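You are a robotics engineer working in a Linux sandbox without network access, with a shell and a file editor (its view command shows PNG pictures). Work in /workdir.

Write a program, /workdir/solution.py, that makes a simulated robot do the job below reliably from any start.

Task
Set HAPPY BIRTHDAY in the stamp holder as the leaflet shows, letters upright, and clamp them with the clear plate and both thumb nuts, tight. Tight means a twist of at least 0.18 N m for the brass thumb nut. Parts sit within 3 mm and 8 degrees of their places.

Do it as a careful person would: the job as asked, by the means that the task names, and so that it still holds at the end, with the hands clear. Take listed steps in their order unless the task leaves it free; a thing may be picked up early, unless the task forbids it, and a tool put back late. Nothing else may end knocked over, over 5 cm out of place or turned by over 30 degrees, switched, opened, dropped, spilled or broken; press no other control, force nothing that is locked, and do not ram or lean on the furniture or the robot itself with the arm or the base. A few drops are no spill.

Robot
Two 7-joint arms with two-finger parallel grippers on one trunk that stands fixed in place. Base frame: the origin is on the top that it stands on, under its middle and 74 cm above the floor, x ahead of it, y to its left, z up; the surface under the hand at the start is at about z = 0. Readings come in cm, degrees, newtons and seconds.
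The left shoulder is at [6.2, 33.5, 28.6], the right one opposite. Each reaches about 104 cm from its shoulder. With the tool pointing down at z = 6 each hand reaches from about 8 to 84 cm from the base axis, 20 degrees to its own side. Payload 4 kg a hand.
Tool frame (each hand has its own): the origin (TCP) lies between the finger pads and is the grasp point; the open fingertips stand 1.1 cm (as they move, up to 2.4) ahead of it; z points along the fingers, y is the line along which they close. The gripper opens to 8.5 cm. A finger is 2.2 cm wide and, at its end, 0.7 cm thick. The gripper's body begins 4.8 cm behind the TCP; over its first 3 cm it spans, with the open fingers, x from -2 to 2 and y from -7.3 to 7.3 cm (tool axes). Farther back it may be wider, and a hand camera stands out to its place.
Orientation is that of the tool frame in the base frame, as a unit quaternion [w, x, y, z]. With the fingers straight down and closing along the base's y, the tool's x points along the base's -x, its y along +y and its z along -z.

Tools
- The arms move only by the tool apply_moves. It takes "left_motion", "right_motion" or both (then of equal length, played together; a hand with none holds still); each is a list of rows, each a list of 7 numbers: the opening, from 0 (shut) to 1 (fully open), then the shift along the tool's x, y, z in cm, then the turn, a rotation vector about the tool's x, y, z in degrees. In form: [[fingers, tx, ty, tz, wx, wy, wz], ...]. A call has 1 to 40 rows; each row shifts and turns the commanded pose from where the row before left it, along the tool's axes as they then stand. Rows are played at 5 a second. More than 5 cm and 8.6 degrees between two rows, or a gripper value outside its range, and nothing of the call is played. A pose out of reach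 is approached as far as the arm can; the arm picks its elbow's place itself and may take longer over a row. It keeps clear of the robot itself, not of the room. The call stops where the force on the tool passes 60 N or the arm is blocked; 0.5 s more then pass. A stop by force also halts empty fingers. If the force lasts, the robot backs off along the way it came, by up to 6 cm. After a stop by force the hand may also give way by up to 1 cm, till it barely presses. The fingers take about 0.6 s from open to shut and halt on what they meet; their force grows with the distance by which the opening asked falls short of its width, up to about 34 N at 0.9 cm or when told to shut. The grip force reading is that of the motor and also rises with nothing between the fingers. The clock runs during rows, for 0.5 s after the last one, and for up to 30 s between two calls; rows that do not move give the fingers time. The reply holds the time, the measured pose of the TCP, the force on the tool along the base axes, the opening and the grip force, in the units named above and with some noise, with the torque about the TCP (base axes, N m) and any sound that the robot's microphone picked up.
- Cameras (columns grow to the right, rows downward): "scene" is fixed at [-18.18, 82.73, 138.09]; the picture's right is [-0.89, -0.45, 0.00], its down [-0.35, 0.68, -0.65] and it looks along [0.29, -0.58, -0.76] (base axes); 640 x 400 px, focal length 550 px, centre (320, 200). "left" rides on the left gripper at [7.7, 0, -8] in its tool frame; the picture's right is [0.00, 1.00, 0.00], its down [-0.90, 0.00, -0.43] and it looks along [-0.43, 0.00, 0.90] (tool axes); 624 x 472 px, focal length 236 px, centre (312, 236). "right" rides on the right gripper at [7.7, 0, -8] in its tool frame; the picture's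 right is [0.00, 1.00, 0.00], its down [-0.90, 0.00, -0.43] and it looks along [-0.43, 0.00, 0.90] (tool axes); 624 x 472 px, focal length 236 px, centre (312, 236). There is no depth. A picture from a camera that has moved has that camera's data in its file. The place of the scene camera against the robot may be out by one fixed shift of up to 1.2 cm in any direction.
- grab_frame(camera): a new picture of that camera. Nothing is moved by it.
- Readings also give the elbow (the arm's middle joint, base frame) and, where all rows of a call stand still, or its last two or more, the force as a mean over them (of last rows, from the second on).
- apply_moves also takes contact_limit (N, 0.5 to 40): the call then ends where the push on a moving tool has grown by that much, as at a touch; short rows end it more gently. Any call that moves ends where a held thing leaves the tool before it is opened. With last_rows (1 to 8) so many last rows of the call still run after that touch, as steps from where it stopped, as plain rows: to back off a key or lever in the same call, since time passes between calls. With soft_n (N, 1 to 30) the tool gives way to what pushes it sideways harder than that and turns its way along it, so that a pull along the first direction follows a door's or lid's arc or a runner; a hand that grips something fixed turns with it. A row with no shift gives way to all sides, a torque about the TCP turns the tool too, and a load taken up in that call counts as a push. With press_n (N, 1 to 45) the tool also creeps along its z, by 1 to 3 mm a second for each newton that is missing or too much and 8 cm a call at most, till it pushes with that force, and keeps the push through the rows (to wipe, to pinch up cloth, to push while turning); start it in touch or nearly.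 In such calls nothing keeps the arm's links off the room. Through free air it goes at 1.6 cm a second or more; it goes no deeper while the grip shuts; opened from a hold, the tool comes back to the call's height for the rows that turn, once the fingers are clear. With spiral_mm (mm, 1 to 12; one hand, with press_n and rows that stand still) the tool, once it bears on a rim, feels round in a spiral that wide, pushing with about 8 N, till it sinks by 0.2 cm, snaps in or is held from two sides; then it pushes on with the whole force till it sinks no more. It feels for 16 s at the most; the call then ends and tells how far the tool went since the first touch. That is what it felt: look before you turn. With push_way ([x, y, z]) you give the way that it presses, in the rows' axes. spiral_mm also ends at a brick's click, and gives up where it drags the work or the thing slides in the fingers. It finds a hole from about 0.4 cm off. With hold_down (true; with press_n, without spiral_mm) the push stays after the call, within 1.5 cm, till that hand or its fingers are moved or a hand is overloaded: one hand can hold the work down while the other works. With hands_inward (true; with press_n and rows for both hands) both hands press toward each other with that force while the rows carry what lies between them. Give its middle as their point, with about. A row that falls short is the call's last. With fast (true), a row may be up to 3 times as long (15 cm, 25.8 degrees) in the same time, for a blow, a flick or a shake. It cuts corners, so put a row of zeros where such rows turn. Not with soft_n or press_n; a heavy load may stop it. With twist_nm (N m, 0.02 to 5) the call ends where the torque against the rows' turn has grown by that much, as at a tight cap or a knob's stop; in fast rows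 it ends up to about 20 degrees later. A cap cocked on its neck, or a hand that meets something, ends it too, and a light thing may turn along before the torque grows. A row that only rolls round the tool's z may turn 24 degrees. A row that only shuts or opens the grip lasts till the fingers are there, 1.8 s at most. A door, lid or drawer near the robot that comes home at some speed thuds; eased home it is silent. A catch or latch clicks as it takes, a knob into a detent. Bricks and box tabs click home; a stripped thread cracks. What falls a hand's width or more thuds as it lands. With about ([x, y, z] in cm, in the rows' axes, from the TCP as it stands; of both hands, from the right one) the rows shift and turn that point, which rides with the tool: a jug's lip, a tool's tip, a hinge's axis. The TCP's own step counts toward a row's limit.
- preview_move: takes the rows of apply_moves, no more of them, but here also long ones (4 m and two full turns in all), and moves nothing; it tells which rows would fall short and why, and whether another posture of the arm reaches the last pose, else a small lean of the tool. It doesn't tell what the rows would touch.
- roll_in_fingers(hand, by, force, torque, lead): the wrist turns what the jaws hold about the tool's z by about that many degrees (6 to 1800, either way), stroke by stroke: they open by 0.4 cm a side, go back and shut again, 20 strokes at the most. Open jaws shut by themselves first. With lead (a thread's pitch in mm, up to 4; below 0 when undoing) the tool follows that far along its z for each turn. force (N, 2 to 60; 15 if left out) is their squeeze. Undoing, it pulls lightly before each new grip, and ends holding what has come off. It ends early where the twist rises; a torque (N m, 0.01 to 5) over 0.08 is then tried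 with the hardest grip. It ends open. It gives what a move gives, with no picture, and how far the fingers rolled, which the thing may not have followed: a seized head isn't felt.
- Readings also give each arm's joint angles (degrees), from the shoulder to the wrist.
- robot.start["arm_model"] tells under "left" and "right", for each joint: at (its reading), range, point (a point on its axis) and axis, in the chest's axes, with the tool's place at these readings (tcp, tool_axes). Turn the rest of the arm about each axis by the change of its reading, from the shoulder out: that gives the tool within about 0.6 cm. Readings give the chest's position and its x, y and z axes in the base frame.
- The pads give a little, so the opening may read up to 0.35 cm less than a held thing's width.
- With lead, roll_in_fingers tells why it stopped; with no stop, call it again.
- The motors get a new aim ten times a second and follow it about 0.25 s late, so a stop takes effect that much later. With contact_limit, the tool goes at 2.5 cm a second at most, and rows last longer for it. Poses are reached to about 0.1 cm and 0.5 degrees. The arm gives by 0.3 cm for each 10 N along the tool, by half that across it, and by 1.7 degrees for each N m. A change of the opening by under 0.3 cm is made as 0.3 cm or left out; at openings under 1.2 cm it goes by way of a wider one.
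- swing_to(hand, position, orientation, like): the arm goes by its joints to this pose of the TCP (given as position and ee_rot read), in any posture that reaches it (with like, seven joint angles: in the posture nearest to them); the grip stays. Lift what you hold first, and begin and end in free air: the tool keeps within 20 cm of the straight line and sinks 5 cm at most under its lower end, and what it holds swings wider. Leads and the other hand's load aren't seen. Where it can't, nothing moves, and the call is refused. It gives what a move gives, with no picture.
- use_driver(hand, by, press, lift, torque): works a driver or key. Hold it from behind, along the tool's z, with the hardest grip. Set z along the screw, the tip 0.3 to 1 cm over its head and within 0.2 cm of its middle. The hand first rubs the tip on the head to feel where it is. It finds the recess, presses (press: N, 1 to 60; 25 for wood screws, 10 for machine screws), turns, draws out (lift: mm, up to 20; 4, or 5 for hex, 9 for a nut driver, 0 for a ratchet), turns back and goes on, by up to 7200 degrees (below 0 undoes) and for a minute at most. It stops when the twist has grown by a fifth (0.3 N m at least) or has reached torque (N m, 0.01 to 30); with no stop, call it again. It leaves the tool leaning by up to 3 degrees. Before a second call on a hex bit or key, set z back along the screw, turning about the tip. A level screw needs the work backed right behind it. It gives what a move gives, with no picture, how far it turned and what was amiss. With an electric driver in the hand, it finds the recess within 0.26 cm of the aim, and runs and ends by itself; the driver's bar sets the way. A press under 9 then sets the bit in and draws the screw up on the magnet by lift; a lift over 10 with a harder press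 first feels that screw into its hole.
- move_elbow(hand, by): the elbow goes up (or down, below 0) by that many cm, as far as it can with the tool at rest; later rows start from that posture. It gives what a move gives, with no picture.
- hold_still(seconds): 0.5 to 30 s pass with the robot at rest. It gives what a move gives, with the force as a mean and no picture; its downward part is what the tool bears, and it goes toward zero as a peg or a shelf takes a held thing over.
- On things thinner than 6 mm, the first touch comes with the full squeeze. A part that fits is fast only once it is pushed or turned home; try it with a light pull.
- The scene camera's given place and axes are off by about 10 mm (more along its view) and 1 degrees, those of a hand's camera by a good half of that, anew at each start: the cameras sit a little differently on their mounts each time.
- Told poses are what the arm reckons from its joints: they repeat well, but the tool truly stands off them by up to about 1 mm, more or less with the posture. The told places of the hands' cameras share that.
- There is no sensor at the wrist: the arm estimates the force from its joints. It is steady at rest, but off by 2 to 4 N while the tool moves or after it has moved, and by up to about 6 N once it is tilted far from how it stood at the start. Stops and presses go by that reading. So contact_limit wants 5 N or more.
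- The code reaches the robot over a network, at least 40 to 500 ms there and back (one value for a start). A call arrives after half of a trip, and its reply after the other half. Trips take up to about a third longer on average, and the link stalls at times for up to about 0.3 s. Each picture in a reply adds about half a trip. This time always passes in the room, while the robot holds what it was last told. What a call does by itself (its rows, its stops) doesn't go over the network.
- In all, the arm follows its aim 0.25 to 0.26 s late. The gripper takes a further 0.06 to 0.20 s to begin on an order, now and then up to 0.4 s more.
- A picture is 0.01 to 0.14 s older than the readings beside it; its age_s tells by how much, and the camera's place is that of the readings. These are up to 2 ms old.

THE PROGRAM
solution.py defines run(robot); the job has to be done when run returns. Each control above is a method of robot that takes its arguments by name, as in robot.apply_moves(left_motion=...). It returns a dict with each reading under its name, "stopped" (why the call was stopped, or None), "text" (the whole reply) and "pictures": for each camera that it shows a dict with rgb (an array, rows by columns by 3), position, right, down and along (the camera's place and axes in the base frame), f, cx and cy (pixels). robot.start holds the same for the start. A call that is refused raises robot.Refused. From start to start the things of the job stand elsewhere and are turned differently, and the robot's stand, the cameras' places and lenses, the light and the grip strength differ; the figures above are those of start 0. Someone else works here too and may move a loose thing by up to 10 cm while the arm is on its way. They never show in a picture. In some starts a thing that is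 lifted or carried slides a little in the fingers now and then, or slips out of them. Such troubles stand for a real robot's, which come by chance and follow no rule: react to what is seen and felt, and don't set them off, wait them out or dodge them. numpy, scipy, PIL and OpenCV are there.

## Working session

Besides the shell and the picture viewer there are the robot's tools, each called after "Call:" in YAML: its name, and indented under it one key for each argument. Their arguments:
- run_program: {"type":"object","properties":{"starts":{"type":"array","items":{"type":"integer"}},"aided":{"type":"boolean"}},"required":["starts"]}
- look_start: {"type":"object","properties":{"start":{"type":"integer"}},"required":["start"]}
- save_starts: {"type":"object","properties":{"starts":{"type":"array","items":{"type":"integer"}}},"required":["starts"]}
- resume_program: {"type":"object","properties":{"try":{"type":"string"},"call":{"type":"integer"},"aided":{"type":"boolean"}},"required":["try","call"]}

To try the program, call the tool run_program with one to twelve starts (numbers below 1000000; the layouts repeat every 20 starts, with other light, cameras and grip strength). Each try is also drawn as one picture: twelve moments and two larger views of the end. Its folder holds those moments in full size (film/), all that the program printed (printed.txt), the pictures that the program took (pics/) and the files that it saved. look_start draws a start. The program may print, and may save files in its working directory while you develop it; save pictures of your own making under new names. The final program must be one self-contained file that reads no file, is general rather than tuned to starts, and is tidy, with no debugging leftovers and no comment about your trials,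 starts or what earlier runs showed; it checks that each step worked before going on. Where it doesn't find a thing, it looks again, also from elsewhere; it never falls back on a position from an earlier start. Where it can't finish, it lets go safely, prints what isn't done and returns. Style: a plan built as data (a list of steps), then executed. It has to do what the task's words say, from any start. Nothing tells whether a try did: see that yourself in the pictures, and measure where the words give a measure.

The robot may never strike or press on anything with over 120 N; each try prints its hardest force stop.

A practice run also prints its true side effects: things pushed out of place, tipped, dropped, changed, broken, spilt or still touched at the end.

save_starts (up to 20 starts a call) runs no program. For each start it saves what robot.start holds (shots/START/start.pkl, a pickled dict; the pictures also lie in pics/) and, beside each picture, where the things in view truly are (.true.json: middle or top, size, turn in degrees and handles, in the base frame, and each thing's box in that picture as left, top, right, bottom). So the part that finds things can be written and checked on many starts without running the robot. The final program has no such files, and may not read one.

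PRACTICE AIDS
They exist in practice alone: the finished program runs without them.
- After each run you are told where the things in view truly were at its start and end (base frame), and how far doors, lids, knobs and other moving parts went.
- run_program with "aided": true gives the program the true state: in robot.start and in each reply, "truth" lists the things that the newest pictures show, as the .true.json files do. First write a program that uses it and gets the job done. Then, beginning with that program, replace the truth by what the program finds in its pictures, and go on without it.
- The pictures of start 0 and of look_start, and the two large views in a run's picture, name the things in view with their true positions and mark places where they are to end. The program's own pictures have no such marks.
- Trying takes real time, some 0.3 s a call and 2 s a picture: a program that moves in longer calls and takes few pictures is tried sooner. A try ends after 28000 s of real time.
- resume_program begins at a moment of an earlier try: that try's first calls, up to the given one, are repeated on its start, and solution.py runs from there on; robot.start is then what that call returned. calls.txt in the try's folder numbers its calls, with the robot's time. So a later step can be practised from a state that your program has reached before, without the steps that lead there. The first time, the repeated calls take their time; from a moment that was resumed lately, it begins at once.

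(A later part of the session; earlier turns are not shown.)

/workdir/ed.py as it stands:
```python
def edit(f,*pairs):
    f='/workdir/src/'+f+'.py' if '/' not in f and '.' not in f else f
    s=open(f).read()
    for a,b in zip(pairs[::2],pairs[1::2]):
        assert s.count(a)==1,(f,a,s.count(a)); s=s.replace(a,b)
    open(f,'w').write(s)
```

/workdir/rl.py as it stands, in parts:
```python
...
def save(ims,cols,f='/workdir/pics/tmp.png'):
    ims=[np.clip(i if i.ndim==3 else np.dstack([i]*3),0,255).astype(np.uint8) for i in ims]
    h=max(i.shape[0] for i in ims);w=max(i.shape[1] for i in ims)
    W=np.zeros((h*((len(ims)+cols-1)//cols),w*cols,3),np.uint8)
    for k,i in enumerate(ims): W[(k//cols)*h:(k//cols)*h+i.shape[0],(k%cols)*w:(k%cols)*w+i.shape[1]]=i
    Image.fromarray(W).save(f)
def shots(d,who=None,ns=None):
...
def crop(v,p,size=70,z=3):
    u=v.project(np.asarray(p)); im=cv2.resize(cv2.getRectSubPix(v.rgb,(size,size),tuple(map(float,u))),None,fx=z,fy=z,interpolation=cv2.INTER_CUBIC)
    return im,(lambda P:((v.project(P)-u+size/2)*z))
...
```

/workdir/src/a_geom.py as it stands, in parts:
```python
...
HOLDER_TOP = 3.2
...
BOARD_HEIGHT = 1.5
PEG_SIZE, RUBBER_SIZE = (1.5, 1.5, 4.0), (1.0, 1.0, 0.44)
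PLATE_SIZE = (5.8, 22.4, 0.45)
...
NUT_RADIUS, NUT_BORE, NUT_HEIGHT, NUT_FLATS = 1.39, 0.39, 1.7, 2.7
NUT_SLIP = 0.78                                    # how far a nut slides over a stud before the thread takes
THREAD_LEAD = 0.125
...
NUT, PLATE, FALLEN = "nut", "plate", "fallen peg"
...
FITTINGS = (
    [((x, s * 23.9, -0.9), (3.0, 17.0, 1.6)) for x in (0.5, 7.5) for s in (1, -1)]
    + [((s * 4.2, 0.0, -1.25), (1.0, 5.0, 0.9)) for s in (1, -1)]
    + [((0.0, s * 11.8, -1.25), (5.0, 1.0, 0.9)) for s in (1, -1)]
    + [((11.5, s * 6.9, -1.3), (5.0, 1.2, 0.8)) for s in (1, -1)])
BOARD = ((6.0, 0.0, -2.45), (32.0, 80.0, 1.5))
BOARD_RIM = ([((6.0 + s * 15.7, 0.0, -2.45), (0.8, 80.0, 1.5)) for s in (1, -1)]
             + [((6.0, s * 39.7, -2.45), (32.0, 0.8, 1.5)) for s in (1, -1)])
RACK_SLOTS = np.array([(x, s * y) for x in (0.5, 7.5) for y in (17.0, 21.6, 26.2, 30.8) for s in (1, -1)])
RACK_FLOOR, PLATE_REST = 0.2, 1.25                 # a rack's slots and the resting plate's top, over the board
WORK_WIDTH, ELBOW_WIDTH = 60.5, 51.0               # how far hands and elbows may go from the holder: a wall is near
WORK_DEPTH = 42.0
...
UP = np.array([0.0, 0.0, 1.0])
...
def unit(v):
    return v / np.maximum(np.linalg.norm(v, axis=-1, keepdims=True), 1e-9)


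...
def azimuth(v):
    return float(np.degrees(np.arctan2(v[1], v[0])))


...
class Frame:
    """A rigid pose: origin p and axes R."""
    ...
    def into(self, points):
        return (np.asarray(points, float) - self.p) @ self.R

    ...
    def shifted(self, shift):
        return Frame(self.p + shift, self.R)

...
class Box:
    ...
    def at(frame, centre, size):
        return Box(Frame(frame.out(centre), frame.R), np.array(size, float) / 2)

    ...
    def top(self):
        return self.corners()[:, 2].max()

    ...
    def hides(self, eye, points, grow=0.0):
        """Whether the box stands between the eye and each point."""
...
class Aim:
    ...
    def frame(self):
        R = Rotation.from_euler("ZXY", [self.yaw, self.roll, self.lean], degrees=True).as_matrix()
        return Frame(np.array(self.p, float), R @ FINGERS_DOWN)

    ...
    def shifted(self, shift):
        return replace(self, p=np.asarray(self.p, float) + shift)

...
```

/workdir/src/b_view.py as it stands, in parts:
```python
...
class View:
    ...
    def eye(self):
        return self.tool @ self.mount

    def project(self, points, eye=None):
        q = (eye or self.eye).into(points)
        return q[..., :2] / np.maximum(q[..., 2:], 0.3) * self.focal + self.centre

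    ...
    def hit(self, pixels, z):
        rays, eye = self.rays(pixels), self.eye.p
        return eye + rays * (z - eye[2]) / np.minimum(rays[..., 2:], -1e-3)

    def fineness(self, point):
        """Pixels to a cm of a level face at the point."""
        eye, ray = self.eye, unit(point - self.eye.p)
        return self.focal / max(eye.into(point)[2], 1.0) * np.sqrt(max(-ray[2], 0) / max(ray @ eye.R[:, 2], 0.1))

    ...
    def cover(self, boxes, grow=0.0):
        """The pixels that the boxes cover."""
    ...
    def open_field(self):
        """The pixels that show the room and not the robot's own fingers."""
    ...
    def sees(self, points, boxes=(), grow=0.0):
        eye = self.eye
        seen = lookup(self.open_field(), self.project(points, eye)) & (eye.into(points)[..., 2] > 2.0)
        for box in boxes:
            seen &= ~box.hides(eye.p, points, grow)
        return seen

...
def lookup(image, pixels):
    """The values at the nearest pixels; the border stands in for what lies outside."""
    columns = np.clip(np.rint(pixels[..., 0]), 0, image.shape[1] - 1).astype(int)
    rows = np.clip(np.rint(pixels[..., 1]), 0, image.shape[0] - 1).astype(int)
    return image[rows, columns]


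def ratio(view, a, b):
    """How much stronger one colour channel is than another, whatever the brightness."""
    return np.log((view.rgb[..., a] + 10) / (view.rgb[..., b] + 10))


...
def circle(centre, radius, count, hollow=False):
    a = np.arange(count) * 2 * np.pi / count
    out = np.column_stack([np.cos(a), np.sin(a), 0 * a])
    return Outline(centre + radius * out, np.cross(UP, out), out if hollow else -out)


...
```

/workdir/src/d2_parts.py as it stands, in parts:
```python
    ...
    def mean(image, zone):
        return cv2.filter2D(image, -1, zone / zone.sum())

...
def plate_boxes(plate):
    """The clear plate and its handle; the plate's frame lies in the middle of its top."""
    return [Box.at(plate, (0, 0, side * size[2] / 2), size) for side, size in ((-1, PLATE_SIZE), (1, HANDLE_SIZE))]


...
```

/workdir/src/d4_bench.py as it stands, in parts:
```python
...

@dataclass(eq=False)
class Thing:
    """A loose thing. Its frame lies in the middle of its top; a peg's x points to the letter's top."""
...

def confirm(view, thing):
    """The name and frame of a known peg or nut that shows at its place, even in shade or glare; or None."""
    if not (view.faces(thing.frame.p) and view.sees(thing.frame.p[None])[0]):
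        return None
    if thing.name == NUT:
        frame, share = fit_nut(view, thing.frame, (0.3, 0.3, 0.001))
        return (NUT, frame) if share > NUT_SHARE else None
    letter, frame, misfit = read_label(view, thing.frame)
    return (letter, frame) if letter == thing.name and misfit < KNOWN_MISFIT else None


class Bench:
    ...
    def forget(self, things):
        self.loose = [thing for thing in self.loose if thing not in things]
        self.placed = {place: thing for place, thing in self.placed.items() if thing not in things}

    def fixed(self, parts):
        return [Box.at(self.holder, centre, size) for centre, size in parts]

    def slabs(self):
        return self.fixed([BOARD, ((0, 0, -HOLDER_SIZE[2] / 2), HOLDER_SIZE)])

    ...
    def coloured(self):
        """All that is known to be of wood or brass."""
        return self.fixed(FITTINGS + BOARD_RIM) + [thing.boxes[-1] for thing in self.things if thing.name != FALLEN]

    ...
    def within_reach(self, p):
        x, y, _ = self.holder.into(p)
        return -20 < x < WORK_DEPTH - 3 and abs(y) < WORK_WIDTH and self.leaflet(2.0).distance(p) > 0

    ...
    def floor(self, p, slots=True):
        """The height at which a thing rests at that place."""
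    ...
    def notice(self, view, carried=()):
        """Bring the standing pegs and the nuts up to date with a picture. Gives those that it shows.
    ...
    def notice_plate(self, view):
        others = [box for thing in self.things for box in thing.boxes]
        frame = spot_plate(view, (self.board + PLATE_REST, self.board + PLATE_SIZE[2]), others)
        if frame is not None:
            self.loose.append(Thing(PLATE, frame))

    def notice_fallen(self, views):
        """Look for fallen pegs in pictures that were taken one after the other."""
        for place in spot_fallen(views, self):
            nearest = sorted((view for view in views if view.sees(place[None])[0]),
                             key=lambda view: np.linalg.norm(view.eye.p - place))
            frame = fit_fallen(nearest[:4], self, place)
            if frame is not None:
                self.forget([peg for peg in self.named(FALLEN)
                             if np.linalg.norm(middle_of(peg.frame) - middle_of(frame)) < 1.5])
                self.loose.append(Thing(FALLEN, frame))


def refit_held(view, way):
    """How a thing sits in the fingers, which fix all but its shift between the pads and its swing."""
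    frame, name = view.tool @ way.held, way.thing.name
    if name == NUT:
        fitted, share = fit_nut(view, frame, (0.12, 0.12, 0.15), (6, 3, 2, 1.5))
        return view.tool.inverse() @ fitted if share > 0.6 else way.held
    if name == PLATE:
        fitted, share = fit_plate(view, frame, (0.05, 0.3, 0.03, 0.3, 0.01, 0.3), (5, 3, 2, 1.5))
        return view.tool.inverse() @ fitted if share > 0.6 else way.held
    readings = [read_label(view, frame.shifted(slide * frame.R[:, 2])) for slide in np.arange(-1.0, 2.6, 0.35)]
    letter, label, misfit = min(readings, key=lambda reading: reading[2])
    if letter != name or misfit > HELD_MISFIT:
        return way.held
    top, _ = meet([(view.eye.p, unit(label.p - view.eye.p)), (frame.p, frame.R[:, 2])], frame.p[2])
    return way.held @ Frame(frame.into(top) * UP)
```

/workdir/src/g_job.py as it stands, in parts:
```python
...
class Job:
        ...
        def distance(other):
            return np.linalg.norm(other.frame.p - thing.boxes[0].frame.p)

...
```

```bash
cd /workdir && grep -n "FALLEN\|middle_of\|lying(\|peg_parts\|coloured\|Shadow\|stray_colours" src/*.py | grep -v "^src/d3" | cut -c1-170; cat src/d1_labels.py | sed -n 40,113p
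```

```text
src/a_geom.py:39:NUT, PLATE, FALLEN = "nut", "plate", "fallen peg"
src/d4_bench.py:83:    def coloured(self):
src/d4_bench.py:85:        return self.fixed(FITTINGS + BOARD_RIM) + [thing.boxes[-1] for thing in self.things if thing.name != FALLEN]
src/d4_bench.py:138:        missed = [thing for thing in self.loose if thing.name not in (PLATE, FALLEN)
src/d4_bench.py:146:            if (thing not in shown and thing.name not in (PLATE, FALLEN) and view.fineness(thing.frame.p) > 10
src/d4_bench.py:162:        thing = min((t for t in self.loose if t.size == seen.size and t.name != FALLEN
src/d4_bench.py:204:                self.forget([peg for peg in self.named(FALLEN)
src/d4_bench.py:205:                             if np.linalg.norm(middle_of(peg.frame) - middle_of(frame)) < 1.5])
src/d4_bench.py:206:                self.loose.append(Thing(FALLEN, frame))
src/f_plan.py:30:    if thing.name != FALLEN:
src/f_plan.py:86:                for hand in HANDS if thing.name == FALLEN or not lift else ():
src/f_plan.py:144:                frames = [lying(spot + PEG_SIZE[0] / 2 * UP, heading, 0, roll) for roll in range(0, 360, 90)]
src/g_job.py:107:            if name in GLYPHS and self.bench.named(FALLEN):
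src/g_job.py:108:                self.stand_up(self.bench.named(FALLEN)[-1])
src/g_job.py:128:            return [peg for peg in self.bench.named(FALLEN) if np.linalg.norm(middle_of(peg.frame) - place) < 3]
src/g_job.py:173:        if thing.name == FALLEN:
src/g_job.py:174:            share, area = Shadow(view, self.bench, middle_of(thing.frame)).agreement(thing.frame)
src/g_job.py:237:            self.inspect(middle_of(way.goal))
src/g_job.py:262:        peg = self.inspect(middle_of(peg.frame))
src/g_job.py:272:            (self.stand_up if thing.name == FALLEN else self.set_aside)(thing)
@functools.lru_cache(maxsize=None)
def label_models(blur):
    """For each letter, the ways in which a picture of its label may vary: ink, paper and shading,
    sharpness, and small shifts and turns. Gives these and their least squares inverses."""
    x, y = LABEL_GRID[..., 0], LABEL_GRID[..., 1]
    models = []
    for letter in LETTERS:
        ink = draw_glyph(letter, blur)
        dx, dy = np.gradient(ink, -LABEL_STEP)
        models.append([-ink, np.ones_like(x), dx, dy, x * dy - y * dx, x, y, ink - draw_glyph(letter, blur * 1.4)])
    models = np.array(models).reshape(len(LETTERS), 8, -1).transpose(0, 2, 1)
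    return models, np.linalg.pinv(models)


def read_label(view, frame):
    """Fit every letter, either way up, to a label that lies about at the frame.
    Gives the best letter, its frame and how ill it fits."""
    blur = np.clip(0.62 * view.eye.into(frame.p)[2] / view.focal, 0.02, 0.1)
    models, inverses = label_models(round(float(blur), 2))
    grid = (LABEL_GRID[..., 0] + 1j * LABEL_GRID[..., 1]).ravel()
    centre = np.zeros((2, len(LETTERS), 1), complex)
    top = centre + np.array([1, -1])[:, None, None]
    for _ in range(7):
        flat = centre + top * grid
        values = sample(view.grey, view.project(frame.out(np.stack([flat.real, flat.imag, 0 * flat.real], -1))))
        fit = inverses @ values[..., None]
        ink = np.maximum(fit[:, :, 0], 1.0)
        centre += top * (np.clip(fit[:, :, 2] / ink, -0.1, 0.1) + 1j * np.clip(fit[:, :, 3] / ink, -0.1, 0.1))
        top = top * np.exp(1j * np.clip(fit[:, :, 4] / ink, -0.15, 0.15))
    limits = np.array([9, 9, 0, 0, 0, 0.15, 0.15, 2.0])[:, None] * ink[..., None]
    fit = np.clip(fit, -limits, limits)
    misfit = (values - (models @ fit)[..., 0]).std(-1) / np.maximum(values.std(-1), 1.0)
    misfit[(ink[..., 0] < 0.45 * fit[:, :, 1, 0]) | (np.abs(centre[..., 0]) > 0.5)] = 1.0
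    best = np.unravel_index(misfit.argmin(), misfit.shape)
    centre, top = centre[best][0], top[best][0]
    return LETTERS[best[1]], frame @ level([centre.real, centre.imag, 0], np.degrees(np.angle(top))), misfit[best]


def stands_out(view, frame):
    """Whether a square of a label's size is paler there than what lies around it."""
    along = np.linspace(-0.4, 0.4, 5)
    sides = [[(s * far, t, 0) if axis else (t, s * far, 0) for t in along]
             for far, axis in ((0.52, 0), (0.97, 0), (0.97, 1)) for s in (1, -1)]
    blue = sample(view.rgb[..., 2], view.project(frame.out(sides))).mean(1)
    return blue[2:].min() < 0.62 * blue[:2].min() and blue[2:].mean() < 0.85 * blue[:2].min()


def spot_labels(view, bench):
    """The letters and frames of the labels of all standing pegs."""
    scale, half = 8, (21.0, 21.0)
    plane = level([*view.eye.p[:2], bench.board + PEG_SIZE[2]])
    flat, seen = view.patch(view.rgb.mean(2), plane, half, scale)
    ticks = (5 - np.arange(11)) / scale
    grid = np.stack(np.meshgrid(ticks, ticks, indexing="ij"), -1)
    yaws, scores = np.arange(0, 180, 15.0), []
    for yaw in yaws:
        along, across = np.abs(grid @ turn("z", yaw)[:2, :2]).transpose(2, 0, 1)
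        bar = np.clip((0.6 - along) * 6, 0, 1) * np.clip((0.33 - across) * 4, 0, 1)
        paper = (np.maximum(along, across) < 0.7) * (1 - bar)
        light, dark = (cv2.filter2D(flat, -1, (k / k.sum()).astype(np.float32)) for k in (paper, bar))
        margin = (np.maximum(along, across) < 0.66) & (across > 0.45)
        margins = cv2.erode(flat, margin.astype(np.uint8), borderType=cv2.BORDER_REPLICATE)
        scores.append((np.minimum(light, 1.25 * margins) - dark) / (light + 15))
    best = np.max(scores, 0) * cv2.erode(seen.astype(np.float32), np.ones((9, 9)))
    found = []
    for row, column in peaks(best, 0.17, 9):
        p = plane.out([half[0] - (row + 0.5) / scale, half[1] - (column + 0.5) / scale, 0])
        frame = level(view.hit(view.project(p), bench.floor(p) + PEG_SIZE[2]),
                      yaws[np.argmax([score[row, column] for score in scores])])
        if view.faces(frame.p) and stands_out(view, frame):
            letter, frame, misfit = read_label(view, frame)
            if misfit < LABEL_MISFIT:
                found.append((letter, frame))
    return found
```

```bash
cd /workdir && cat > src/d3_fallen.py <<'EOF'


# ---------------------------------------------------------------- loose things, and those that have fallen over

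@dataclass(eq=False)
class Thing:
    """A loose thing. Its frame lies in the middle of its top; a peg's x points to the letter's top."""
    name: str
    frame: Frame
    rays: list = field(default_factory=list)
    fineness: float = 0.0

    @staticmethod
    def lying(name, middle, heading, rise=0.0, roll=0.0):
        """A thing whose top points along the heading and rises by so many degrees."""
        R = Rotation.from_euler("ZYZ", [heading, 90 - rise, roll], degrees=True).as_matrix()
        return Thing(name, Frame(middle + R[:, 2] * SIZES.get(name, PEG_SIZE)[2] / 2, R))

    @property
    def size(self):
        return SIZES.get(self.name, PEG_SIZE)

    @property
    def middle(self):
        return self.frame.out([0, 0, -self.size[2] / 2])

    @property
    def boxes(self):
        if self.name == PLATE:
            return plate_boxes(self.frame)
        return [Box.at(self.frame, (0, 0, -self.size[2] / 2), self.size)]

    def hulls(self):
        """Points round the body and round the narrower foot: a peg's wood and rubber, or a nut's head and collar."""
        return [self.frame.out(points) for points in (PEG_HULLS if self.size == PEG_SIZE else NUT_HULLS)]

    def set_on(self, z):
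        """The same thing with its lowest point at a height."""
        return Thing(self.name, self.frame.shifted((z - np.concatenate(self.hulls())[:, 2].min()) * UP))


def prism(radius, sides, top, bottom):
    ring = circle(np.zeros(3), radius, 2 * sides).points[1::2]
    return np.concatenate([ring + top * UP, ring + bottom * UP])


PEG_HULLS = [prism(width / np.sqrt(2), 4, -top, -bottom) for width, top, bottom in (
    (PEG_SIZE[0], 0, PEG_SIZE[2] - RUBBER_SIZE[2]), (RUBBER_SIZE[0], PEG_SIZE[2] - RUBBER_SIZE[2], PEG_SIZE[2]))]
NUT_HULLS = [prism(NUT_RADIUS, 12, 0, -NUT_HEAD), prism(NUT_COLLAR, 12, -NUT_HEAD, -NUT_HEIGHT)]
RESTS = {FALLEN_PEG: (0,), FALLEN_NUT: (90, 43, 0, -90)}          # how steeply the axis rises when it lies still


def stray_colours(view, bench):
    """For pegs and for nuts two images, from -1 to 1: where the colours of the body and of the foot show,
    with no known thing to account for them."""
    mat = bench.holder.out([(x, y, BOARD_HEIGHT - HOLDER_TOP) for x in range(-9, 22, 2) for y in range(-39, 40, 2)])
    known = bench.coloured(view.eye.p)
    mat = view.project(mat[view.sees(mat, known)])
    free = view.open_field() & ~view.cover(known, 0.18) & (len(mat) > 8)
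    warm, red, yellow = (image - (np.percentile(lookup(image, mat), 40) if len(mat) else 0)
                         for image in (ratio(view, 0, 2), ratio(view, 0, 1), ratio(view, 1, 2)))
    red = np.clip((red - 0.35 * warm - 0.2) / 0.1, 0, 1)
    brass = np.clip((yellow - 0.5) / 0.15, -1, 1) * free * (view.rgb[..., :2].min(2) < 245)
    wood = np.clip((warm - 0.31) / 0.1, -1, 1 - 1.5 * red) * free * (brass <= 0)
    return {FALLEN_PEG: (wood, 2 * red * free), FALLEN_NUT: (brass, brass)}


def spot_fallen(views, bench):
    """The names and places at which the pictures agree on a stray piece of wood or brass, the clearest first."""
    ticks = np.arange(-20, WORK_DEPTH, 0.5), np.arange(-WORK_WIDTH, WORK_WIDTH, 0.5), np.arange(-2.4, 1.0, 0.75)
    grid = bench.holder.out(np.stack(np.meshgrid(*ticks, indexing="ij"), -1))
    votes = {name: [] for name in FALLEN}
    for view in views:
        seen = view.sees(grid, bench.slabs()) & (np.linalg.norm(grid - view.eye.p, axis=-1) < 36)
        for name, (body, _) in stray_colours(view, bench).items():
            votes[name].append(lookup(body, view.project(grid)) * seen)
    found = []
    for name in FALLEN if views else ():
        pro, con = ((sign * np.array(votes[name]) > 0.3).sum(0) for sign in (1, -1))
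        solid = cv2.erode(((pro >= 2) * np.maximum(pro - 2 * con, 0)).astype(np.float32), np.ones((2, 2)))
        score = cv2.blur(solid, (3, 3)) * (solid > 0)
        found += [(score[cell], name, grid[cell]) for cell in zip(*np.nonzero(score > 0.6))]
    return [(name, p) for _, name, p in sorted(found, key=lambda entry: -entry[0]) if bench.within_reach(p)]


class Shadow:
    """The stray colours of one picture around a place, against which a thing's outline is tried."""

    def __init__(self, view, bench, name, place):
        self.view, self.eye = view, view.eye
        scale = view.focal / max(self.eye.into(place)[2], 5.0)
        self.size = int(9 * scale)
        self.corner = np.round(view.project(place) - self.size / 2)
        hidden = view.cover([box for box in bench.slabs() if box.hides(self.eye.p, place - 0.5 * UP)])
        cut = np.float32([[1, 0, -self.corner[0]], [0, 1, -self.corner[1]]])
        self.body, self.foot = (cv2.warpAffine((image * ~hidden / scale ** 2).astype(np.float32), cut, (self.size,) * 2)
                                for image in stray_colours(view, bench)[name])

    def fill(self, points):
        mask = np.zeros((self.size,) * 2, np.uint8)
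        points = points - 0.09 * unit(points - points.mean(0))
        pixels = np.round((self.view.project(points, self.eye) - self.corner) * 8).astype(np.int32)
        return cv2.fillConvexPoly(mask, cv2.convexHull(pixels), 255, cv2.LINE_AA, 3).astype(np.float32) / 255

    def masks(self, thing):
        hulls = thing.hulls()
        body, foot = map(self.fill, hulls)
        if thing.frame.into(self.eye.p)[2] < 0:
            return body * (1 - foot), foot
        label = self.fill(hulls[0][:4]) if thing.name == FALLEN_PEG else 0
        return body * (1 - label), foot * (1 - body)

    def score(self, thing):
        body, foot = self.masks(thing)
        return np.vdot(body, self.body) + np.vdot(foot, self.foot)

    def agreement(self, thing):
        """How much of the body's outline has its colour, from -1 to 1, and over how many square cm that is seen."""
        body = self.masks(thing)[0]
        area = np.vdot(body, np.abs(self.body))
        return np.vdot(body, self.body) / max(area, 1e-3), area


def fit_fallen(views, bench, name, place):
    """The peg or nut that lies or leans at about the place, or None."""
    shadows = [Shadow(view, bench, name, place) for view in views]

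    def pose(x):
        return Thing.lying(name, x[:3], *(20 * x[3:]))

    def misfit(x):
        return 0.05 * x[5] ** 2 - np.mean([shadow.score(pose(x)) for shadow in shadows])

    def polish(x, free):
        steps = np.eye(6)[free]
        y = minimize(lambda y: misfit(x + y @ steps), np.zeros(len(free)), method="Nelder-Mead", options=dict(
            initial_simplex=0.4 * np.eye(len(free) + 1)[:, 1:], xatol=0.02, fatol=0.003, maxfev=350)).x
        return x + y @ steps

    starts = [np.r_[place, heading / 20, rise / 20, 0] for heading in range(0, 180, 15) for rise in (-35, 0, 35, 80)]
    x = polish(min(starts, key=misfit), [0, 1, 2, 3, 4])
    other_end = np.r_[x[:3] + pose(x).frame.R[:, 2] * RUBBER_SIZE[2], x[3] + 9, -x[4], 0]
    x = min((polish(start, [0, 1, 2, 3, 4, 5]) for start in (x, other_end)), key=misfit)
    for rise in RESTS[name]:
        heading = azimuth(pose(x).frame.R[:, 2])
        rest = Thing.lying(name, x[:3], heading, rise).set_on(bench.floor(x[:3], slots=False))
        if abs(x[2] - rest.middle[2]) < 0.45 and abs(pose(x).frame.tilt - rest.frame.tilt) < 12:
            x = polish(np.r_[rest.middle, heading / 20, rise / 20, 0], [0, 1, 3])
    clear = [share for share, area in (shadow.agreement(pose(x)) for shadow in shadows) if area > 2.0]
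    return pose(x) if len(clear) >= 2 and min(clear) > 0.55 else None
EOF
python3 - <<'EOF'
from ed import edit
edit('a_geom','NUT, PLATE, FALLEN = "nut", "plate", "fallen peg"\n','''NUT, PLATE = "nut", "plate"
FALLEN = FALLEN_PEG, FALLEN_NUT = "fallen peg", "fallen nut"
SIZES = {PLATE: PLATE_SIZE, **dict.fromkeys((NUT, FALLEN_NUT), (2 * NUT_RADIUS, 2 * NUT_RADIUS, NUT_HEIGHT))}
''',
'NUT_SLIP = 0.78 ','NUT_HEAD, NUT_COLLAR = 1.12, 0.78                  # the head\'s height, and the radius of the collar below it\nNUT_SLIP = 0.78 ',
'''BOARD_RIM = ([((6.0 + s * 15.7, 0.0, -2.45), (0.8, 80.0, 1.5)) for s in (1, -1)]
             + [((6.0, s * 39.7, -2.45), (32.0, 0.8, 1.5)) for s in (1, -1)])
''','''BOARD_RIM = [part for s in (1, -1) for part in (
    ((6.0 + s * 15.8, 0.0, -1.7), (0.6, 80.0, 0.0)), ((6.0 + s * 16.0, 0.0, -2.45), (0.0, 80.0, 1.5)),
    ((6.0, s * 39.8, -1.7), (32.0, 0.6, 0.0)), ((6.0, s * 40.0, -2.45), (32.0, 0.0, 1.5)))]
''')
s=open('src/d4_bench.py').read()
a=s.index('@dataclass(eq=False)\nclass Thing'); b=s.index('def confirm(')
open('src/d4_bench.py','w').write(s[:a]+s[b:])
edit('d4_bench','''    def coloured(self):
        """All that is known to be of wood or brass."""
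        return self.fixed(FITTINGS + BOARD_RIM) + [thing.boxes[-1] for thing in self.things if thing.name != FALLEN]
''','''    def coloured(self, eye):
        """All that is known to be of wood or brass, as it shows from a place."""
        rim = [box for box in self.fixed(BOARD_RIM) if not self.slabs()[0].hides(eye, box.frame.p, -0.02)]
        return self.fixed(FITTINGS) + rim + [thing.boxes[-1] for thing in self.things]
''',
'if thing.name not in (PLATE, FALLEN)\n','if thing.name not in (PLATE, *FALLEN)\n',
'thing.name not in (PLATE, FALLEN) and view','thing.name not in (PLATE, *FALLEN) and view',
't.name != FALLEN\n','t.name not in FALLEN\n')
s=open('src/d4_bench.py').read()
a=s.index('    def notice_fallen'); b=s.index('\n\ndef refit_held')
open('src/d4_bench.py','w').write(s[:a]+'''    def notice_fallen(self, views):
        """Look for fallen pegs and nuts in pictures that were taken one after the other."""
        places = spot_fallen(views, self)
        for _ in range(8):
            if not places:
                break
            name, place = places[0]
            nearest = sorted((view for view in views if view.sees(place[None])[0]),
                             key=lambda view: np.linalg.norm(view.eye.p - place))
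            thing = fit_fallen(nearest[:4], self, name, place)
            places = [(other, p) for other, p in places if other != name or np.linalg.norm(p - place) > 1.6]
            if thing is not None:
                places = [(other, p) for other, p in places if thing.boxes[0].distance(p) > 0.8]
                self.loose.append(thing)
'''+s[b:])
EOF
cat > t_fn.py <<'EOF'
"""replay notice_fallen on logged groups of pictures"""
from rl import *
from multiprocessing import Pool
def groups(d):
    G=[]
    for s in shots(d):
        key='inspect' if 'look_from<inspect' in s.who else 'survey' if 'look_from<survey' in s.who else None
        if key is None: G.append(None); continue
        if G and G[-1] and G[-1][0]==key and G[-1][1][-1].view.hand==s.view.hand and len(G[-1][1])<(3 if key=='inspect' else 5) and s.n-G[-1][1][-1].n<8: G[-1][1].append(s)
        else: G.append((key,[s]))
    return [g for g in G if g]
def prep(g):
    B=g[-1].bench; B.__dict__.setdefault('leaflet_reach',{1:WORK_WIDTH,-1:WORK_WIDTH})
    if isinstance(B.placed,list): B.placed=dict(enumerate(B.placed))
    B.notice(g[-1].view)
    if not any(t.name==PLATE for t in B.things): B.notice_plate(g[-1].view)
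    B.forget([t for t in B.loose if t.name in FALLEN]); return B
def axis(t): return t['tilt']
def one(d):
    out=[]
    for key,g in groups(d):
        B=prep(g); V=[s.view for s in g]; t0=time.time(); B.notice_fallen(V); dt=time.time()-t0
        T={tuple(t['centre']):t for s in g for t in s.truth if 'peg' in t['name'] or 'nut' in t['name']}
        F=[t for t in B.loose if t.name in FALLEN]; txt=[]; hit=set()
        for f in F:
            t=min(T.values(),key=lambda t:np.linalg.norm(f.middle-t['centre'])); e=np.linalg.norm(f.middle-t['centre'])
            if e<1.5 and ('nut' in t['name'])==(f.name==FALLEN_NUT):
                hit.add(tuple(t['centre'])); txt.append('%s%s e%.2f t%d/%d'%('BAD ' if e>0.45 or abs(f.frame.tilt-t['tilt'])>15 else '',t['name'].split()[1],e,round(f.frame.tilt),t['tilt']))
            else: txt.append('PHANTOM %s %s t%d'%(f.name,B.holder.into(f.middle+3.2*UP).round(1),f.frame.tilt))
        for c,t in T.items():
            if t['tilt']>12 and c not in hit and sum(v.sees(np.array([c]))[0] and v.fineness(np.array(c))>7 for v in V)>=2: txt.append('MISS %s %s t%d'%(t['name'].split()[1],B.holder.into(np.array(c)+3.2*UP).round(1),t['tilt']))
        if txt or dt>3: out.append('%s %s%d %.1fs: %s'%(d,key[0],g[0].n,dt,'; '.join(txt)))
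    return out
if __name__=='__main__':
    ds=[os.path.basename(d) for a in sys.argv[1:] for d in sorted(glob.glob('runs/'+a+'*')) if os.path.exists(d+'/meta.pkl')]
    with Pool(2) as p:
        for o in p.imap(one,ds):
            for l in o: print(l,flush=True)
EOF
export OMP_NUM_THREADS=1 OPENBLAS_NUM_THREADS=1; timeout 570 python3 t_fn.py 023_start6002 023_start6004 023_start6008 023_start6012 | cut -c5-220
```

```text
start6002 i164 0.4s: p e0.10 t90/90
start6002 i173 0.4s: p e0.08 t90/90
start6002 i193 0.7s: p e0.12 t90/90
start6002 i264 0.7s: i e0.06 t90/90
start6002 i273 0.8s: i e0.06 t90/90
start6002 i405 0.8s: y e0.14 t90/90
start6002 i414 0.5s: y e0.10 t90/90
start6002 i531 0.8s: BAD thumb e0.18 t158/180
start6002 i551 0.7s: BAD thumb e0.25 t133/180; BAD thumb e0.27 t125/180
start6002 s560 0.4s: MISS thumb [ 9.8 12.8  2.3] t180; MISS thumb [5.7 6.4 2.3] t180
start6004 i181 0.7s: t e0.11 t90/90; a e0.18 t55/52
start6004 s190 1.3s: t e0.12 t90/90; BAD a e0.41 t72/52
start6004 s222 1.1s: t e0.18 t90/90; a e0.09 t54/52
start6004 s238 0.5s: BAD a e1.22 t83/52
start6004 s254 1.6s: a e0.11 t54/52; t e0.12 t90/90; PHANTOM fallen peg [-2.5 58.7  6.1] t119; PHANTOM fallen peg [ 0.2 61.2  2.8] t110
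start6004 s270 1.8s: PHANTOM fallen peg [5.8 6.6 5.3] t126; MISS t [5.7 9.9 2.4] t90; MISS a [5.  6.8 3.2] t52
start6008 i78 0.8s: h e0.18 t90/90
start6008 i128 0.5s: h e0.12 t90/90
start6008 i146 0.7s: h e0.15 t90/90
start6008 i155 0.5s: h e0.15 t90/90
start6008 i239 0.5s: y e0.11 t90/90
start6008 i251 0.5s: y e0.14 t90/90
start6008 i331 0.5s: t e0.07 t90/90
start6008 i341 0.9s: BAD y e0.32 t179/0; t e0.13 t90/90
start6008 i399 0.6s: d e0.10 t90/90
start6008 i408 0.5s: d e0.10 t90/90
start6008 i428 0.5s: d e0.12 t90/90
start6008 i438 0.5s: d e0.14 t90/90
start6008 i496 0.5s: a e0.09 t90/90
start6008 i505 0.5s: a e0.10 t90/90
start6008 i525 0.5s: a e0.11 t90/90
start6008 i581 0.9s: y e0.10 t90/90
start6008 i590 0.5s: y e0.10 t90/90
start6008 i611 0.5s: y e0.10 t90/90
start6008 i620 0.5s: y e0.10 t90/90
start6008 i728 0.8s: MISS thumb [17.3  7.5  2.5] t47
start6008 i747 0.4s: thumb e0.35 t53/47
start6008 i766 1.0s: thumb e0.20 t47/47; thumb e0.10 t180/180
start6008 s775 0.7s: MISS thumb [17.3  7.5  2.5] t47
start6008 s791 1.0s: BAD thumb e0.20 t144/180
start6008 s807 0.7s: thumb e0.42 t32/47
start6008 s823 1.1s: MISS thumb [  8.8 -13.1   2.3] t180
start6012 i142 0.9s: b e0.17 t90/90
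start6012 i151 0.7s: b e0.16 t90/90
start6012 i171 0.9s: b e0.17 t90/90
start6012 i307 0.5s: a e0.08 t90/90
start6012 s316 1.0s: a e0.06 t90/90
start6012 s348 0.7s: BAD a e1.29 t113/90
start6012 s380 1.1s: a e0.11 t90/90
start6012 s396 0.7s: PHANTOM fallen peg [-2.9 57.9  7.3] t119; PHANTOM fallen peg [-0.3 60.5  3.8] t113
```

```bash
cd /workdir && cat > t_fn2.py <<'EOF'
from t_fn import *
ims=[]
for a in sys.argv[1:]:
    d,n=a.split(':')
    key,g=[x for x in groups(d) if x[1][0].n==int(n)][0]
    B=prep(g); V=[s.view for s in g]; maps=[stray_colours(v,B) for v in V]; B.notice_fallen(V)
    for f in [t for t in B.loose if t.name in FALLEN][-2:]:
        for v,m in list(zip(V,maps)):
            if not v.sees(f.middle[None])[0]: continue
            im,to=crop(v,f.middle,70,2); u=v.project(f.middle); w=m[f.name][0]
            mm=cv2.resize(cv2.getRectSubPix(np.dstack([128+127*w]*3).astype(np.float32),(70,70),tuple(map(float,u))),None,fx=2,fy=2)
            for h in f.hulls():
                for i in (im,mm): cv2.polylines(i,[cv2.convexHull(np.round(to(h)).astype(np.int32))],True,(255,0,255))
            cv2.putText(im,f"{n} t{f.frame.tilt:.0f}",(3,12),0,0.4,(255,255,255),1); ims+=[im,mm]
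save(ims[:54],6)
EOF
python3 t_fn2.py 023_start6002:531 023_start6002:551 023_start6008:766 023_start6012:396
```

```text
(no output)
```

View /workdir/pics/tmp.png

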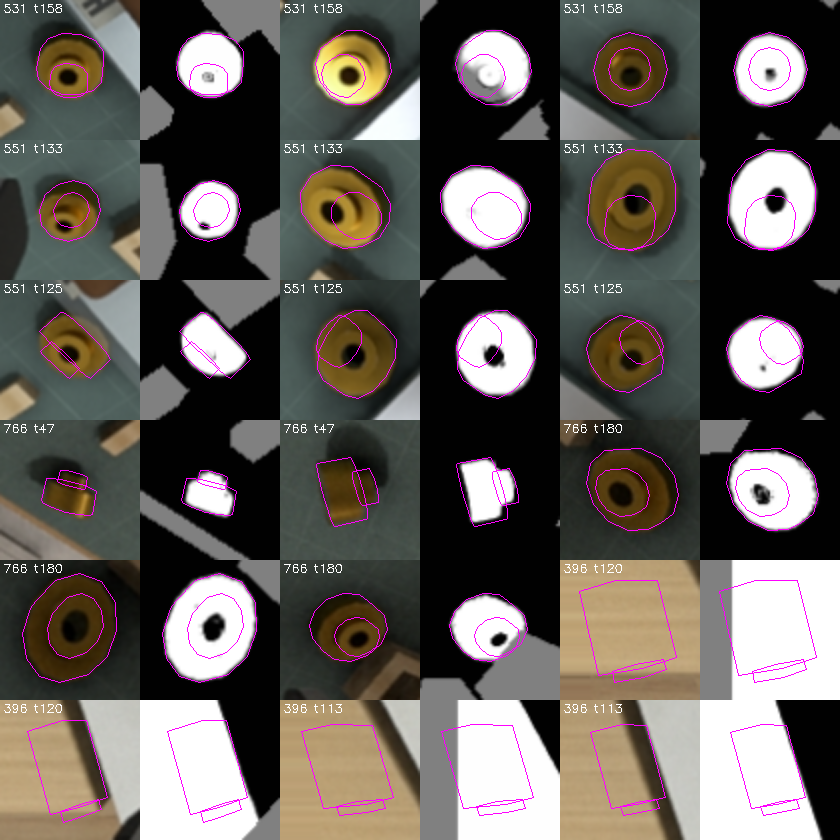

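```bash
cd /workdir && python3 - <<'EOF'
from ed import edit
edit('d3_fallen',
'''    """For pegs and for nuts two images, from -1 to 1: where the colours of the body and of the foot show,
    with no known thing to account for them."""''',
'''    """For pegs and for nuts, two images of what no known thing accounts for: where the body's colour shows,
    from -1 to 1, and where the mark does, which is a peg's red rubber or a nut's dark bore."""''',
'''    return {FALLEN_PEG: (wood, 2 * red * free), FALLEN_NUT: (brass, brass)}
''','''    filled, around = (cv2.morphologyEx(image, cv2.MORPH_CLOSE, np.ones((21, 21))) for image in (brass, view.rgb[..., 0]))
    bore = np.clip((0.65 - view.rgb[..., 0] / (around + 1)) / 0.3, 0, 1) * (filled > 0)
    return {FALLEN_PEG: (wood, 2 * red * free), FALLEN_NUT: (filled, 3 * bore)}
''',
'''        score = cv2.blur(solid, (3, 3)) * (solid > 0)
''','''        _, patch, stats, _ = cv2.connectedComponentsWithStats((solid.max(2) > 0).astype(np.uint8))
        score = cv2.blur(solid, (3, 3)) * (solid > 0) * (stats[patch, cv2.CC_STAT_AREA] < 200)[..., None]
''',
'self.body, self.foot = (cv2','self.body, self.mark = (cv2',
'''        hulls = thing.hulls()
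        body, foot = map(self.fill, hulls)
        if thing.frame.into(self.eye.p)[2] < 0:
            return body * (1 - foot), foot
        label = self.fill(hulls[0][:4]) if thing.name == FALLEN_PEG else 0
        return body * (1 - label), foot * (1 - body)
''','''        hulls, shows_foot = thing.hulls(), thing.frame.into(self.eye.p)[2] < 0
        body, foot = map(self.fill, hulls)
        if thing.name == FALLEN_NUT:
            bore = circle(-NUT_HEIGHT * shows_foot * UP, NUT_BORE + 0.1, 12).points
            return np.maximum(body, foot), self.fill(thing.frame.out(bore))
        return (body * (1 - foot), foot) if shows_foot else (body * (1 - self.fill(hulls[0][:4])), foot * (1 - body))
''',
'''        body, foot = self.masks(thing)
        return np.vdot(body, self.body) + np.vdot(foot, self.foot)
''','''        body, mark = self.masks(thing)
        return np.vdot(body, self.body) + np.vdot(mark, self.mark)
''',
'''        return np.vdot(body, self.body) / max(area, 1e-3), area
''','''        return np.vdot(body, self.body) / max(area, 1e-3), area

    def sets_off(self, thing):
        """Whether the colour ends somewhere round the outline, as that of a wooden floor would not."""
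        body = self.fill(np.concatenate(thing.hulls()))
        around = cv2.dilate(body, np.ones((self.size // 5,) * 2)) - body
        return np.vdot(around, self.body) <= 0.4 * np.vdot(around, np.abs(self.body))
''',
'''    starts = [np.r_[place, heading / 20, rise / 20, 0] for heading in range(0, 180, 15) for rise in (-35, 0, 35, 80)]
    x = polish(min(starts, key=misfit), [0, 1, 2, 3, 4])
''','''    starts = [min((np.r_[place, heading / 20, rise / 20, 0] for heading in range(0, 180, 15)), key=misfit)
              for rise in (-85, -40, 0, 40, 85)]
    x = min((polish(start, [0, 1, 2, 3, 4]) for start in starts), key=misfit)
''',
'''    return pose(x) if len(clear) >= 2 and min(clear) > 0.55 else None
''','''    fits = len(clear) >= 2 and min(clear) > 0.55 and all(shadow.sets_off(pose(x)) for shadow in shadows)
    return pose(x) if fits else None
''')
EOF
export OMP_NUM_THREADS=1 OPENBLAS_NUM_THREADS=1; timeout 570 python3 t_fn.py 023_start6002 023_start6004 023_start6008 023_start6012 | cut -c5-220 | grep -v "^start[0-9]* i[0-9]* [0-9.]*s: [a-z] e0.[01][0-9] t90/90$"
```

```text
start6002 i531 1.3s: thumb e0.13 t180/180
start6002 i551 1.9s: thumb e0.10 t180/180; thumb e0.09 t180/180
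start6002 s560 0.9s: MISS thumb [ 9.8 12.8  2.3] t180; MISS thumb [5.7 6.4 2.3] t180
start6004 i181 1.3s: t e0.11 t90/90; a e0.15 t54/52
start6004 s190 1.8s: t e0.12 t90/90; a e0.25 t56/52
start6004 s222 2.1s: t e0.18 t90/90; a e0.17 t57/52
start6004 s238 0.7s: BAD a e0.74 t79/52
start6004 s254 2.9s: a e0.09 t55/52; t e0.12 t90/90
start6004 s270 1.8s: BAD a e1.02 t87/52; t e0.13 t90/90
start6008 s201 0.9s: PHANTOM fallen peg [-10.   27.6   0.8] t115
start6008 i341 1.6s: BAD y e0.32 t179/0; t e0.12 t90/90
start6008 i728 1.6s: thumb e0.13 t47/47
start6008 i747 0.7s: MISS thumb [17.3  7.5  2.5] t47
start6008 i766 2.0s: thumb e0.08 t180/180; thumb e0.15 t47/47
start6008 s775 1.9s: thumb e0.15 t47/47
start6008 s791 1.8s: thumb e0.04 t180/180
start6008 s807 2.2s: thumb e0.14 t47/47
start6008 s823 2.1s: BAD thumb e0.60 t153/47; MISS thumb [  8.8 -13.1   2.3] t180
start6012 s316 1.5s: a e0.06 t90/90
start6012 s348 1.6s: a e0.07 t90/90
start6012 s380 1.6s: a e0.11 t90/90
```

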